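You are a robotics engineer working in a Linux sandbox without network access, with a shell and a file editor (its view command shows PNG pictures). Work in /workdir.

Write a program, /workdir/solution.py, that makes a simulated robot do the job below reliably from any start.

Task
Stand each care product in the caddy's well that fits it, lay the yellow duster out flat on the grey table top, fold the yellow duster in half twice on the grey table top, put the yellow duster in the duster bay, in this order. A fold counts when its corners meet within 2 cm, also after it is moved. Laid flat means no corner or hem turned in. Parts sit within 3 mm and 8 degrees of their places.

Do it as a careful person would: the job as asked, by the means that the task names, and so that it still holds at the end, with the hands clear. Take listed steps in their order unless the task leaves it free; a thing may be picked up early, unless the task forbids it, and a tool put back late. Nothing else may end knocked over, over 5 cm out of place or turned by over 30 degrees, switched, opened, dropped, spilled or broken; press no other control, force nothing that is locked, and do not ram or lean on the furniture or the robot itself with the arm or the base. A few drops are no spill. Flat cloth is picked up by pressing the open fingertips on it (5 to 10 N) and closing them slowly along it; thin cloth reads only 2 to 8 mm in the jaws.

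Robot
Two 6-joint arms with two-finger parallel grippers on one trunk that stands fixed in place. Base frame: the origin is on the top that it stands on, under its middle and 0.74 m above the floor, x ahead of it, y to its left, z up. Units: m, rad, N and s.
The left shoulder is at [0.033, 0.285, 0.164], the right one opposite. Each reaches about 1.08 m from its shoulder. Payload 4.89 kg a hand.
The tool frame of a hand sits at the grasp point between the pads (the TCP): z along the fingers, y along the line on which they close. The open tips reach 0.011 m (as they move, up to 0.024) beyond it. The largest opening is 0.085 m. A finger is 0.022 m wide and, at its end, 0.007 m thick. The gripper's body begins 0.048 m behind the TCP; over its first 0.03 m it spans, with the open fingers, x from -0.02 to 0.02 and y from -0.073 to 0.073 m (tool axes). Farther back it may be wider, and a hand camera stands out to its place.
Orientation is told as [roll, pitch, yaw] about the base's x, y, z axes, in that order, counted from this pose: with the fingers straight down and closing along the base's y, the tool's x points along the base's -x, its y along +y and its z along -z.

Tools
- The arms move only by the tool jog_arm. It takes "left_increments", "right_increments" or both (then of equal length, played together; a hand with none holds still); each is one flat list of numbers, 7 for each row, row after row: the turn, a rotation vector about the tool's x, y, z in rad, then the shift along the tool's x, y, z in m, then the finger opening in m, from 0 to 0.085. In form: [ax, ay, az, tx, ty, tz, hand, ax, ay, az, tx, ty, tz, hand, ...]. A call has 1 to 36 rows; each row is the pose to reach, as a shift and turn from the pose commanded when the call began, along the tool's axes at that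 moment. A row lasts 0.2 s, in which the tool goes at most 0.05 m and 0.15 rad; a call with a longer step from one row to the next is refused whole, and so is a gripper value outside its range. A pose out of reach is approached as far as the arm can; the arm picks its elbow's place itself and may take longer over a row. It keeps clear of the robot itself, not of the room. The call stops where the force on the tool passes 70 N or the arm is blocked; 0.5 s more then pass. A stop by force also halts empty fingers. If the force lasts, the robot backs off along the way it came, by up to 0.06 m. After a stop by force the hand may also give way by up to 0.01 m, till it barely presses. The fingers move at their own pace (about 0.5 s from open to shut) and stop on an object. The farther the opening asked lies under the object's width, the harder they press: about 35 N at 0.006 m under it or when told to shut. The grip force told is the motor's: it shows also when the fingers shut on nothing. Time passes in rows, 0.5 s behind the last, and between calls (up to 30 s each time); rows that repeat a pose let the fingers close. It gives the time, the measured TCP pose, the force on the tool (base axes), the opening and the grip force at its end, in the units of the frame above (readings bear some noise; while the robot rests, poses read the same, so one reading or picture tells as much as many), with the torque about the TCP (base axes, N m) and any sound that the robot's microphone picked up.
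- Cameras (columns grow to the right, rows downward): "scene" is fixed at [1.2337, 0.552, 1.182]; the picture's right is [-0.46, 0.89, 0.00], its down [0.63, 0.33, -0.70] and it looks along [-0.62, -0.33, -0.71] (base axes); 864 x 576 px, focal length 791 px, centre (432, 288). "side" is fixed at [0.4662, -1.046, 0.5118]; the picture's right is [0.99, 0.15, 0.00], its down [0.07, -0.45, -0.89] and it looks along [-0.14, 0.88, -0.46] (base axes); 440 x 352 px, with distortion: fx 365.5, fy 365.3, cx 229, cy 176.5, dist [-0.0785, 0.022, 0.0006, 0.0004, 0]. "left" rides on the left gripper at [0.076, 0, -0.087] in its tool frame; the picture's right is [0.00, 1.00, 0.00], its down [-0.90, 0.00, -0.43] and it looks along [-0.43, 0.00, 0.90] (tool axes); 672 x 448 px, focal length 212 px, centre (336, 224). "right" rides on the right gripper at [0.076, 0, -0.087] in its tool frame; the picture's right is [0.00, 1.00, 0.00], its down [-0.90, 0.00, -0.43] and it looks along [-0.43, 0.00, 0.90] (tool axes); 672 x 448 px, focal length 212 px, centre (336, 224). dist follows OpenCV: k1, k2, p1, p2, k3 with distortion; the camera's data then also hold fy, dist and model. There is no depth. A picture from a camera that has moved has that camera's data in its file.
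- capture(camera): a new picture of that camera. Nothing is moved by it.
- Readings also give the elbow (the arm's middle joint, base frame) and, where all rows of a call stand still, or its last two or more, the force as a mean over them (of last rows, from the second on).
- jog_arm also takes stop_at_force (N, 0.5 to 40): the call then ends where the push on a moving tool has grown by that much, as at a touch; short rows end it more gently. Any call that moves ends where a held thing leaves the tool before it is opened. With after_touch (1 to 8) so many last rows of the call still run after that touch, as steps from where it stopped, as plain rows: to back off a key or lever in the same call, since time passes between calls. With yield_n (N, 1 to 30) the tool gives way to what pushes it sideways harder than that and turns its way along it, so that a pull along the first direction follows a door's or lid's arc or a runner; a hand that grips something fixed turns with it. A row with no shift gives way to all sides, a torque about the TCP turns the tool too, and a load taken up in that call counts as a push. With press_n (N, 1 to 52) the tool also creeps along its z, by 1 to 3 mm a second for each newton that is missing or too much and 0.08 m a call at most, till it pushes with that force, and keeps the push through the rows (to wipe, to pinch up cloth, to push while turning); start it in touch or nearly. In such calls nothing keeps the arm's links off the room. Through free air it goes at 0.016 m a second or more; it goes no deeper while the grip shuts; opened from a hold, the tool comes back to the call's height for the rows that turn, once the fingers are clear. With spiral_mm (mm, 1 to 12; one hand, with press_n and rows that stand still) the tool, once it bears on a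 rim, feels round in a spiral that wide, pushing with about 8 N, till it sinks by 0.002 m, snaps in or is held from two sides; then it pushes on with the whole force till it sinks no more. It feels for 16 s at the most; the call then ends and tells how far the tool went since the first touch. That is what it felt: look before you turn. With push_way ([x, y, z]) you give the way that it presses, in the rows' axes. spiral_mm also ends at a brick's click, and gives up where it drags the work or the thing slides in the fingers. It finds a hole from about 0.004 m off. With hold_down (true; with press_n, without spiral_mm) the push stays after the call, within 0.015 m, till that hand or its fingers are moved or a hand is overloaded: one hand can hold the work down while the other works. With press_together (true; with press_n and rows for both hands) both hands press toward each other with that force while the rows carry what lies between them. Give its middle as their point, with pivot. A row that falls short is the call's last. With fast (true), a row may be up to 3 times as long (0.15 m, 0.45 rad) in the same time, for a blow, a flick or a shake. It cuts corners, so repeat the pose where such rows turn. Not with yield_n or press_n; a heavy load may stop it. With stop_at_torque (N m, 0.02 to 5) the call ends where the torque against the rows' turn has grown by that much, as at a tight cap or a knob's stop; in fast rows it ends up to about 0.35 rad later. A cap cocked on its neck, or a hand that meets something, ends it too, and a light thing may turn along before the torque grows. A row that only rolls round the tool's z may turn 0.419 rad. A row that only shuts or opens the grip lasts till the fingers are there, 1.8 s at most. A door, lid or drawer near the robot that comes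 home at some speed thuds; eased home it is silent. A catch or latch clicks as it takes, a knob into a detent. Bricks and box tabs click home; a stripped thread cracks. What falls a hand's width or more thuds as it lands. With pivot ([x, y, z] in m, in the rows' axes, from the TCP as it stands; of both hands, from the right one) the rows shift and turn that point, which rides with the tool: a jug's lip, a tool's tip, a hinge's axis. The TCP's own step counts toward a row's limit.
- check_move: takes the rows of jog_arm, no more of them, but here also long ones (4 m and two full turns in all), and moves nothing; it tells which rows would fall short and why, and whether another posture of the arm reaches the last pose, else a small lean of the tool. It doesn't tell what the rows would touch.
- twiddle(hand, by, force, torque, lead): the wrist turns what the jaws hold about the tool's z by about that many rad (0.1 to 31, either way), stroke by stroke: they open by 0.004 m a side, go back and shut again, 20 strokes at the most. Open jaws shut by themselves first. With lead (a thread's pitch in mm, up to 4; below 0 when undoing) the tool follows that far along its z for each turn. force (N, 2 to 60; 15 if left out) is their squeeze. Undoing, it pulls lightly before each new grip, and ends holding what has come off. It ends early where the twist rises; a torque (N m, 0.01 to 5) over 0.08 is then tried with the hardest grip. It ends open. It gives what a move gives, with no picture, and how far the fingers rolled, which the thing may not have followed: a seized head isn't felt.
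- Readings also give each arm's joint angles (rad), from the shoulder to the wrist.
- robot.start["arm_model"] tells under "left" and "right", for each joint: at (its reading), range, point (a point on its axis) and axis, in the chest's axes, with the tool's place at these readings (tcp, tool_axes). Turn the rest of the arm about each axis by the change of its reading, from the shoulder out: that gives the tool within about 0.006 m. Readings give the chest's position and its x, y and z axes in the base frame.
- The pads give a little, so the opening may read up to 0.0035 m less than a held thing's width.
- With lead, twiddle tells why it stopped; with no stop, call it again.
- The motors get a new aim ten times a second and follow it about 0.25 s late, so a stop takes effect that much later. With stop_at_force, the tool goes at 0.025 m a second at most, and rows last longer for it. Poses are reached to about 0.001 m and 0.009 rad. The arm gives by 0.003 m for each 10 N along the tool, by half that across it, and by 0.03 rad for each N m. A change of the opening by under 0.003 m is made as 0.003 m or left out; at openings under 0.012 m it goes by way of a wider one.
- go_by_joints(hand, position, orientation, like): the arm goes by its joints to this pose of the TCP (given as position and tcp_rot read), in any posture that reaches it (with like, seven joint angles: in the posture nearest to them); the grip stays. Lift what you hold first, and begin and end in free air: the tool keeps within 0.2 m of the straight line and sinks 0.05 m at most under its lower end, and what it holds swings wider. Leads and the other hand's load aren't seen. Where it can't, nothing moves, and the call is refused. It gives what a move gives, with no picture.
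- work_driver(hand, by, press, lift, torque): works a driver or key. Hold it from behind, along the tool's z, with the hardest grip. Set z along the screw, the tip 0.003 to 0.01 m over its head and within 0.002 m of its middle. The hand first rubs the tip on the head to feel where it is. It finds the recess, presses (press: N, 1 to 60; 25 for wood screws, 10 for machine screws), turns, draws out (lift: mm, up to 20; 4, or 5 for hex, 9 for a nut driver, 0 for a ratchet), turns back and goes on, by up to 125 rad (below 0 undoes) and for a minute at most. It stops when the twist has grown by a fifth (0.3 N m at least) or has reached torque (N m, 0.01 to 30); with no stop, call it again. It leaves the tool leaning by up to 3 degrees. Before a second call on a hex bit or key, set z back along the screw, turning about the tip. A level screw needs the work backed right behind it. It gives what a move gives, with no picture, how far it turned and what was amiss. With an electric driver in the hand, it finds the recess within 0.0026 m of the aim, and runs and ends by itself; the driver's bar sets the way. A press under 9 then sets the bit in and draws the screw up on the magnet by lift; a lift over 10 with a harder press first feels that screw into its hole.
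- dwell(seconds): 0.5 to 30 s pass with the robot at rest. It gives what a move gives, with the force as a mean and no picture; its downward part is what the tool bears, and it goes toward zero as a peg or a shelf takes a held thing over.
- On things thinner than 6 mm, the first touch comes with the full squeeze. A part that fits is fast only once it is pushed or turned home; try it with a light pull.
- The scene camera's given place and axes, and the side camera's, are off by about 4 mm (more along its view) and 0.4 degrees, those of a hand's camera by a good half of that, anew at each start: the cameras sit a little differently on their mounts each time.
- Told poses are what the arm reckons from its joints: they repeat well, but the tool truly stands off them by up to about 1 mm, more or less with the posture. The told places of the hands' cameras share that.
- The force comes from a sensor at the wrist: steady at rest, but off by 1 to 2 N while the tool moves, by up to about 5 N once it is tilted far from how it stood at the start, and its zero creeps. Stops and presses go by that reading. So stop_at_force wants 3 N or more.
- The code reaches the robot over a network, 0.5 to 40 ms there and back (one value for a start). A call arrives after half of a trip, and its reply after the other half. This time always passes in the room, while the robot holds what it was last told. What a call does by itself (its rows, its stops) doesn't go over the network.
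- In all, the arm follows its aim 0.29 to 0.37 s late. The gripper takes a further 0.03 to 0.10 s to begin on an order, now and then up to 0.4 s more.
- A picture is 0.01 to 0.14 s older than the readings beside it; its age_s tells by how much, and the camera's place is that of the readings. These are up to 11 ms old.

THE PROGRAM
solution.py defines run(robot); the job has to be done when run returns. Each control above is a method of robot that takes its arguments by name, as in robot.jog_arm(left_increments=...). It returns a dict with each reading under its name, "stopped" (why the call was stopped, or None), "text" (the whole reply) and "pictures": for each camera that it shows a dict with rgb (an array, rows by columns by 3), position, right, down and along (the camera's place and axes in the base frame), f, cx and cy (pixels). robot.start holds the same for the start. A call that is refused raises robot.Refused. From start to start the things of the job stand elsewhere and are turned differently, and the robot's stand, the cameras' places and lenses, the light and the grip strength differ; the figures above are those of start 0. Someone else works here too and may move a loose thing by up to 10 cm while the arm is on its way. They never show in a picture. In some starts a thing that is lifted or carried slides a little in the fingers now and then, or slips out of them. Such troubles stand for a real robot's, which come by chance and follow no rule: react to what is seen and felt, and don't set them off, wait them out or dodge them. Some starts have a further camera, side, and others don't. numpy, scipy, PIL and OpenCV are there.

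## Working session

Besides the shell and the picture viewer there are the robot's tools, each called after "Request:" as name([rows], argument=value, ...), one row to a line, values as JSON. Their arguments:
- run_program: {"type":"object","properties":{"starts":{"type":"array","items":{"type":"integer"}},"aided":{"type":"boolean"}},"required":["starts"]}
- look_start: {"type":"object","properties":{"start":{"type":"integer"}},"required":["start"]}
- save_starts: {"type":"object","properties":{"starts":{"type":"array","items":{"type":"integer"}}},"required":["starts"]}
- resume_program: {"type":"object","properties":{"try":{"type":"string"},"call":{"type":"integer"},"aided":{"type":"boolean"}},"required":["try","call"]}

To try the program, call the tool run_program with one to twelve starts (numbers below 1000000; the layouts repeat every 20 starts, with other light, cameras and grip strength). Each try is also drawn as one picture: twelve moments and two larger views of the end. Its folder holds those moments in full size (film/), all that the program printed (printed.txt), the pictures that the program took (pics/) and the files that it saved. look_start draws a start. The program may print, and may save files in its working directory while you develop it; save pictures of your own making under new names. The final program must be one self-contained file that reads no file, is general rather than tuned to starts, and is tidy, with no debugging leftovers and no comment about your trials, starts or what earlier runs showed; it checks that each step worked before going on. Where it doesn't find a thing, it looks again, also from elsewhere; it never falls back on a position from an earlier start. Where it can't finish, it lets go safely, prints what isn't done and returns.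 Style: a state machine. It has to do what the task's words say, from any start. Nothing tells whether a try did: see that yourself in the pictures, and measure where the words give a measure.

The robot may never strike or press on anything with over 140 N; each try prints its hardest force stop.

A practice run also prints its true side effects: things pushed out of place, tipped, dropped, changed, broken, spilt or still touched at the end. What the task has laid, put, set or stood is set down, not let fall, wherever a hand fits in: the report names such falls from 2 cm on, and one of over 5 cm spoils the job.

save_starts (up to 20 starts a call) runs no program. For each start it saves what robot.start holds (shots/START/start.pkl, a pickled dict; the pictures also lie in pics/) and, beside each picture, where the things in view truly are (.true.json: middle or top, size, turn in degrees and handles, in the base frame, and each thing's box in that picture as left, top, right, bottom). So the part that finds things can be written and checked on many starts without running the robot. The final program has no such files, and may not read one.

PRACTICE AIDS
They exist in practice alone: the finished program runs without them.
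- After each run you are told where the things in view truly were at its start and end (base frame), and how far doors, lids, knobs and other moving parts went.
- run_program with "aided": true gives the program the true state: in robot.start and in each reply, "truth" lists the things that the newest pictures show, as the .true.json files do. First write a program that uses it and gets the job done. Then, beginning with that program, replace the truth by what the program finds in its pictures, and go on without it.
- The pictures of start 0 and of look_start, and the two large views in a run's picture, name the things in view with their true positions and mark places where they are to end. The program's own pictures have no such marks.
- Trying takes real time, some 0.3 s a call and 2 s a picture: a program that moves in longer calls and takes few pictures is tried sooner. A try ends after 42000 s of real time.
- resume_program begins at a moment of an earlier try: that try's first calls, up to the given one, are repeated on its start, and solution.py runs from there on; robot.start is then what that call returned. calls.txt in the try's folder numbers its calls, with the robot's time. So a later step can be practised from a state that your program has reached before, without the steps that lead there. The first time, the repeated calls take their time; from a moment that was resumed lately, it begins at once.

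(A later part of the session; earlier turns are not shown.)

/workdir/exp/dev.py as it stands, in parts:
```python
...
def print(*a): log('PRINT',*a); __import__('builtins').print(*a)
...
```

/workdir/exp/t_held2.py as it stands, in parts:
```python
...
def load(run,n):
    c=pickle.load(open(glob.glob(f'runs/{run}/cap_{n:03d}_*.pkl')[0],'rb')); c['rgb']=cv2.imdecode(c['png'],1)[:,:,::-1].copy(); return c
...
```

```bash
cd /workdir && grep -h PRINT runs/016_start*/log.txt | sed 's/^\[[^]]*\] //' | sort | uniq -c | sort -rn; for k in 6 11 2; do echo == $k; grep -B2 'fell short' runs/016_start$k/log.txt | grep jog | cut -c1-220 | awk 'NR%2==0'| head -14; done; sed -n 135,238p src/20_things.py | grep -v '^$' | head -120
```

```text
     21 PRINT stow: the duster cannot be reached
     12 PRINT spread: the duster cannot be reached
     10 PRINT spread: the right hand fell short
      8 PRINT spread: stopped in row 4 (right hand): the held thing left the tool; the commanded pose is now the measured one
      8 PRINT The fold is not true, so the duster is opened again.
      6 PRINT Not done: the duster is not folded and in its bay
      5 PRINT spread: stopped in row 4 (left hand): the held thing left the tool; the commanded pose is now the measured one
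      5 PRINT Done.
      3 PRINT spread: the duster was not pinched
      3 PRINT carry: stopped in row 2 (left hand): the held thing left the tool; the commanded pose is now the measured one
      2 PRINT open_out: the right hand fell short
      2 PRINT open_out: the left hand fell short
      2 PRINT open_out: stopped in row 3 (right hand): the held thing left the tool; the commanded pose is now the measured one
      2 PRINT carry: stopped in row 3 (right hand): the held thing left the tool; the commanded pose is now the measured one
      2 PRINT carry: stopped in row 2 (right hand): the held thing left the tool; the commanded pose is now the measured one
      1 PRINT spread: the duster has slipped
      1 PRINT spread: stopped in row 5 (right hand): the held thing left the tool; the commanded pose is now the measured one
      1 PRINT spread: stopped in row 3 (right hand): the held thing left the tool; the commanded pose is now the measured one
      1 PRINT spread: stopped in row 3 (left hand): the held thing left the tool; the commanded pose is now the measured one
      1 PRINT open_out: the duster was not pinched
      1 PRINT inspect: the left hand fell short
      1 PRINT insert: stopped in row 2 (right hand): the held thing left the tool; the commanded pose is now the measured one
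      1 PRINT hang: the left hand fell short
      1 PRINT hang: the duster has slipped
      1 PRINT hang: stopped in row 15 (right hand): the held thing left the tool; the commanded pose is now the measured one
      1 PRINT carry: stopped in row 17 (right hand): the held thing left the tool; the commanded pose is now the measured one
      1 PRINT carry: stopped in row 13 (right hand): the held thing left the tool; the commanded pose is now the measured one
      1 PRINT carry: stopped in row 11 (right hand): the held thing left the tool; the commanded pose is now the measured one
      1 PRINT Not done: the duster is not in its bay
== 6
[265.9 c151]   jog 3   l [0.2756, -0.0151, 0.0357, -0.018, -0.002, 0.002] w 0.003 F [1.1, -1.9, 1.5] r [0.2763, -0.3225, 0.042, 0.061, 0.0, -0.003] w 0.0022 F [0.3, 2.0, 0.2]
[373.2 c201]   jog 9 {'press_n': 3.0}  l [0.2771, 0.0515, 0.02, -0.11, 0.002, 0.0] w 0.0625 F [0.2, -1.9, 1.4] r [0.292, -0.3255, 0.0277, 0.1, -0.02, -0.005] w 0.0625 F [-0.4, 0.1, 0.2]
[791.2 c386]   jog 2   l [0.2368, 0.0103, 0.0251, 1.574, 0.0, -0.002] w 0.0503 F [0.4, -1.0, 1.5] r [0.2342, -0.2526, 0.0382, -1.574, 0.0, -0.004] w 0.0503 F [-0.1, 0.6, 0.7]
[1049.2 c502]   jog 3   l [0.2795, 0.037, 0.1028, 0.056, 0.002, 0.002] w 0.0614 F [-0.7, -1.2, 1.0] r [0.2698, -0.3101, 0.1008, 0.178, 0.002, 0.002] w 0.0625 F [0.0, -0.1, 0.4]
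[1111.0 c532]   jog 3   l [0.242, 0.0097, 0.1049, -1.56, -0.002, 0.0] w 0.0525 F [-0.4, -1.0, 1.2] r [0.2426, -0.2696, 0.1021, -1.569, 0.0, -0.005] w 0.0525 F [0.2, 0.4, 0.4]
[1169.6 c559]   jog 3   l [0.2428, -0.0046, 0.1038, 1.581, 0.005, 0.002] w 0.0525 F [-0.5, -1.5, 1.3] r [0.2429, -0.2742, 0.1005, 1.576, 0.0, 0.0] w 0.0522 F [0.0, -0.1, 0.0]
== 11
[320.1 c164]   jog 3   l [0.2291, 0.0642, 0.0372, 0.012, 0.007, 0.0] w 0.0036 F [-0.3, -1.4, 0.0] r [0.2296, -0.2504, 0.0401, 0.07, -0.007, -0.003] w 0.0032 F [0.3, 1.0, 0.2]
[430.6 c218]   jog 3   l [0.2061, 0.0464, 0.1007, -1.571, 0.0, 0.004] w 0.052 F [-0.1, 0.3, -0.8] r [0.1932, -0.2263, 0.1019, -0.806, -0.005, 0.0] w 0.0528 F [0.0, -1.1, -0.3]
[482.8 c244]   jog 3   l [0.1966, 0.063, 0.1006, 1.571, 0.002, -0.004] w 0.052 F [-0.3, -0.3, -0.8] r [0.1924, -0.2264, 0.0976, 1.567, 0.0, 0.0] w 0.0524 F [-0.3, -0.6, -0.6]
[587.6 c295]   jog 3   l [0.1936, 0.0561, 0.0998, 1.571, 0.002, -0.003] w 0.0524 F [-0.2, 0.1, -0.9] r [0.1941, -0.2223, 0.0989, 1.569, -0.003, -0.005] w 0.0516 F [-0.1, -0.5, -0.6]
[691.0 c346]   jog 3   l [0.1939, 0.0632, 0.1, 1.573, 0.002, -0.005] w 0.052 F [-0.4, -0.3, -0.8] r [0.1942, -0.2283, 0.0989, -1.571, 0.002, 0.0] w 0.052 F [0.2, -1.5, -0.1]
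[878.2 c434]   jog 3   l [0.1954, 0.0592, 0.1019, -1.569, 0.002, -0.002] w 0.0516 F [-0.2, -0.3, -0.6] r [0.194, -0.2229, 0.0983, -1.569, 0.002, 0.0] w 0.0528 F [-0.2, -0.8, 0.0]
[1004.7 c496]   jog 3   l [0.191, 0.056, 0.1008, 1.569, -0.004, 0.0] w 0.052 F [-0.4, -0.2, -0.1] r [0.196, -0.2222, 0.0996, 1.572, -0.002, -0.002] w 0.0528 F [-0.4, -0.4, -0.1]
== 2
[566.7 c279]   jog 3   l [0.4107, -0.4257, 0.0577, 0.264, 0.007, -0.001] w 0.0616 F [-1.0, -0.2, -0.3]
         ((0, 17.3, "brown"), (1.5, 18.7, "brown"), (74.5, 18.8, "brown"), (88.4, 12, "black"),
          (102, 12.2, "black"), (105, 11.5, "black"))),
    Kind("wax brush", 0.068, (-0.037, -0.025), 0.0115,
         ((0, 9.6, "beech"), (1, 10.9, "beech"), (59, 11.2, "steel"), (77.5, 11.5, "bristle"),
          (98, 12.3, "bristle"), (106, 9, "bristle"))),
)
BLOCK_HALF, BLOCK_TOP, WELL_FLOOR = (0.06, 0.11), 0.0275, 0.006
BAY_MIDDLE, BAY_HALF, BAY_FLOOR = (0.162, 0.0), (0.102, 0.104), 0.006
WALL, WALL_TOP = 0.006, 0.0345
def turned_axes(yaw, tilt=0.0):
    return tool_axes(make_pose((0, 0, 0), yaw, tilt)) @ FINGERS_DOWN
def box_distance(*beyond):
    beyond = np.stack(beyond, -1)
    return norm(np.maximum(beyond, 0)) + np.minimum(beyond.max(-1), 0)
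@dataclass
class Product:
    """Where a product is: the middle of its foot, and the yaw and tilt of its axis."""
    kind: Kind
    origin: np.ndarray
    yaw: float = 0.0
    tilt: float = 0.0
    @cached_property
    def axes(self):
        return turned_axes(self.yaw, self.tilt)
    @property
    def wire(self):
        return self.kind.wire
    @property
    def upright(self):
        return abs(self.tilt) < 0.3
    @property
    def middle(self):
        return self.point(self.kind.height / 2)
    def point(self, height):
        return self.origin + height * self.axes[..., 2]
    def distance(self, points):
        local = (points - self.origin) @ self.axes
        out = np.abs(local[..., :2]).max(-1) if self.kind.square else norm(local[..., :2])
        high = local[..., 2]
        return box_distance(out - np.interp(high, *self.kind.outline.T), np.maximum(high - self.kind.height, -high))
def caddy_wire():
    (back, side), front = BLOCK_HALF, BAY_MIDDLE[0] + BAY_HALF[0]
    x, y = np.eye(3)[:2]
    pieces = [ring((*kind.well, BLOCK_TOP), kind.well_radius, kind.square, (0, 1), (-1, 0)) for kind in KINDS]
    for z, flat in ((BLOCK_TOP, UP), (0.0, -UP)):
        pieces.append(line((-back, -side, z), (-back, side, z), flat, -x))
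        pieces += [line((-back, s * side, z), (back, s * side, z), flat, s * y) for s in (-1, 1)]
    for z, flat, inset in ((WALL_TOP, UP, 0.0), (0.0, -UP, 0.0), (WALL_TOP, UP, WALL)):
        out, end, half = (-1 if inset else 1), front + WALL - inset, side - inset
        pieces.append(line((end, -half, z), (end, half, z), flat, out * x, step=0.008))
        pieces += [line((back, s * half, z), (end, s * half, z), flat, out * s * y, step=0.008) for s in (-1, 1)]
    return Wire.of(pieces)
@dataclass
class Caddy:
    """The caddy's frame: on the table under the middle of its block of wells, x towards the bay."""
    origin: np.ndarray
    yaw: float
    wire = caddy_wire()
    @cached_property
    def axes(self):
        return turned_axes(self.yaw)
    def to_base(self, points):
        return self.origin + np.asarray(points) @ self.axes.T
    def seat(self, kind):
        return Product(kind, self.to_base([*kind.well, WELL_FLOOR]), self.yaw)
    def distance(self, points):
        x, y, z = np.moveaxis((points - self.origin) @ self.axes, -1, 0)
        block = box_distance(np.abs(x) - BLOCK_HALF[0], np.abs(y) - BLOCK_HALF[1], z - BLOCK_TOP)
        bay = box_distance(np.abs(x - BAY_MIDDLE[0]) - BAY_HALF[0], np.abs(y) - BAY_HALF[1])
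        return np.minimum(block, box_distance(np.abs(bay - WALL / 2) - WALL / 2, z - WALL_TOP))
    def footprint(self, points):
        """How far points lie outside the caddy, seen from above."""
        x, y, _ = np.moveaxis((at_height(points, 0.0) - self.origin) @ self.axes, -1, 0)
        front = BAY_MIDDLE[0] + BAY_HALF[0] + WALL
        return box_distance(np.maximum(x - front, -BLOCK_HALF[0] - x), np.abs(y) - BLOCK_HALF[1])
def room_gap(balls, things):
    centres, radii = balls
    gaps = [(thing.distance(centres) - radii).min(-1) for thing in things]
    return np.minimum.reduce(gaps + [np.full(centres.shape[:-2], 1.0)])
```

```bash
cd /workdir && cat exp/t_ways.py exp/t_plan.py | head -70; python3 - <<'E'
import json,glob
for k in range(20):
    t=json.load(open(glob.glob(f'/workdir/shots/{k}/pics/*scene.true.json')[0])); t=t if isinstance(t,list) else t.get('things',t)
    d={x['name']:x for x in t}; print(k,d['oak caddy']['centre'],d['oak caddy'].get('turn_deg'),d['grey table top'].get('top',d['grey table top'].get('centre')),d['yellow duster']['centre'])
E
```

```text
import glob,pickle,json,numpy as np,time,math
exec(compile(''.join(open(f).read() for f in sorted(glob.glob('/workdir/src/[0-5]*.py'))),'src','exec'),globals())
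class R: pass
for k in range(20):
    r=R(); r.start=pickle.load(open(f'/workdir/shots/{k}/start.pkl','rb')); H=Hands(r)
    T={t['name']:t for f in glob.glob(f'/workdir/shots/{k}/**/*.true.json',recursive=True) for t in json.load(open(f))['things']}
    top=np.array(T['grey table top']['top'][:2]) if 'grey table top' in T else np.array(T['oak caddy']['centre'][:2])-(.135,.33); table=np.array([top-TABLE_SIZE/2,top+TABLE_SIZE/2])
    cad=Caddy(at_height(top+(0.03,0.33),0.),0.); things=[cad]+[cad.seat(q) for q in KINDS]; H.choose_parking(things)
    W=Workspace(table,cad); m=W.middle; out=[]
    def cost(O):
        for c,p in sorted(O,key=lambda o:o[0]):
            if plan_pinches(H,p,things): return '%.1f'%c
        return ' - '
    x,y=np.eye(2)
    for nm,ax,half in (('f1',x,.16),('f1',y,.16),('f2',x,.08),('f2',y,.08)):
        ends=[m-half*ax,m+half*ax]; s=across(ax)
        out.append(nm+('x' if ax[0] else 'y')+':'+' '.join('/'.join(cost(list(W.folds(ends,[h],b))) for b in (0,.6)) for h in (s,-s)))
    out.append('stow '+' '.join(cost(list(W.stows(m+.08*h,-h))) for h in (y,x,-x)))
    print(k,m.round(2),' | '.join(out),flush=True)
import sys,time; sys.path.insert(0,'/workdir')
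for f in ('00_head','10_arms','20_things','30_motion','50_plan'): exec(open(f'/workdir/src/{f}.py').read())
import pickle,glob,json
NAMES={'beeswax tin':'beeswax tin','paint pot':'touch-up paint pot','filler stick':'wax filler stick','scratch pen':'scratch pen','glue bottle':'glue bottle','oil bottle':'oak oil bottle','wax brush':'wax brush'}
class R: pass
for i in range(20):
    T={}
    for f in glob.glob(f'shots/{i}/pics/*.true.json'):
        for t in json.load(open(f))['things']: T[t['name']]=t
    r=R(); r.start=pickle.load(open(f'shots/{i}/start.pkl','rb'))
    H=Hands(r); H.aim=dict(PARKED)
    cad=Caddy(np.array(T['oak caddy']['centre'][:2])-[0.105,0],0.0)
    P={k.name:Product(k,at_height(T[NAMES[k.name]]['centre'],0.0),UP,math.radians(T[NAMES[k.name]]['yaw'])) for k in KINDS}
    todo=[k for k in KINDS]; out=[]; t0=time.time()
    while todo:
        for k in todo:
            things=[cad]+[p for n,p in P.items() if n!=k.name]
            pl=plan_transfer(H,P[k.name],cad.seat(k),things)
            if pl: break
        else:
            out.append('STUCK '+str([k.name for k in todo])); break
        c,h,a,b=pl; H.aim=dict(PARKED); H.aim[h]=moved(b,(0,0,.13)); H.opening[h]=k.width
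        way=H.route(h,moved(a,(0,0,CARRY_FOOT)),moved(b,(0,0,CARRY_FOOT-.006)),things,a[2]+CARRY_FOOT-.007)
        out.append('%s %s c%.1f p%.2f y%.1f/%.1f w%s'%(k.name.split()[-1][:3] if 'bottle' not in k.name else k.name[:3],h[0],c,a[4],a[3],b[3],way and len(way)))
        P[k.name]=cad.seat(k); todo.remove(k)
    print(i,'%.1fs'%(time.time()-t0),' | '.join(out))
0 [0.385, 0.38, 0.017] None [0.25, 0.05, 0.0] [0.344, 0.078, 0.017]Traceback (most recent call last):
  File "<stdin>", line 4, in <module>
KeyError: 'grey table top'
```

```bash
cd /workdir && cat exp/ed.py; python3 exp/t_gap.py 016 | cut -c1-200 | head -50; cat exp/t_flat.py | head -30
```

```text
def sub(p,pairs):
    s=open(p).read()
    for a,b in pairs:
        assert s.count(a)==1,(p,a,s.count(a))
        s=s.replace(a,b)
    open(p,'w').write(s)
def between(p,a,b,new):
    s=open(p).read(); i=s.index(a); j=s.index(b,i); open(p,'w').write(s[:i]+new+s[j:])
016_start10 93 gap 20 xy 20 free [174. 164.] creases [160. 169.] dent 6 area 1.107 
016_start10 97 gap 14 xy 14 free [168. 166.] creases [160. 169.] dent 5 area 1.095 bay
016_start13 80 gap 32 xy 32 free [168. 169.] creases [164. 168.] dent 5 area 1.112 
016_start14 65 gap 27 xy 27 free [170. 177.] creases [164. 168.] dent 16 area 1.136 
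016_start14 69 gap 40 xy 37 free [164. 175.] creases [165. 171.] dent 8 area 1.228 bay
016_start14 76 gap 39 xy 39 free [150. 171.] creases [151. 163.] dent 21 area 1.008 
016_start16 88 gap 27 xy 26 free [172. 180.] creases [161. 166.] dent 15 area 1.134 
016_start16 92 gap 26 xy 25 free [172. 173.] creases [160. 165.] dent 16 area 1.106 bay
016_start2 113 gap 38 xy 38 free [166. 170.] creases [164. 165.] dent 8 area 1.092 
016_start3 87 gap 18 xy 17 free [171. 173.] creases [160. 170.] dent 8 area 1.125 
016_start3 91 gap 13 xy 11 free [167. 170.] creases [158. 165.] dent 6 area 1.081 bay
016_start4 95 gap 22 xy 20 free [171. 166.] creases [160. 167.] dent 8 area 1.096 
016_start4 99 gap 21 xy 18 free [169. 174.] creases [156. 165.] dent 8 area 1.089 bay
016_start6 131 gap 14 xy  9 free [162. 167.] creases [164. 167.] dent 3 area 1.084 
016_start6 135 gap 15 xy 10 free [161. 167.] creases [163. 164.] dent 5 area 1.065 bay
016_start8 73 gap 38 xy 38 free [180. 174.] creases [162. 168.] dent 13 area 1.153 
016_start9 97 gap 21 xy 18 free [183. 185.] creases [159. 147.] dent 11 area 1.140 
016_start9 101 gap 27 xy 22 free [173. 173.] creases [161. 165.] dent 7 area 1.120 bay
from vt import *
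R=sorted(glob.glob('/workdir/runs/007_start*'))
ims=[];lab=[]
for r in R:
    tm=TableMap()
    for c in tools.caps(r,'look')+tools.caps(r,'half')+tools.caps(r,'quarter'):
        p=pic(c); cad=true_caddy(c); t=time.time(); o=tm.outline(p,cad); t=time.time()-t; d=c['truth']['yellow duster']
        if o is None: print(r,'none'); continue
        if o.area/SIDE**2>.85:
            tc=np.array(d['own_corners'])[:,:2]; e=norm(o.frame[:,None]-tc).min(1)
            print(r[-7:],c['file'][-12:-4],'%.2fs area %.3f open %.2f'%(t,o.area/SIDE**2,d['lies_open']),'sides',(o.sides*1000).round(),'dent %.1f'%(o.dent*1000),'gaps',(o.distance(o.frame)*1000).round(),'true',(e*1000).round())
```

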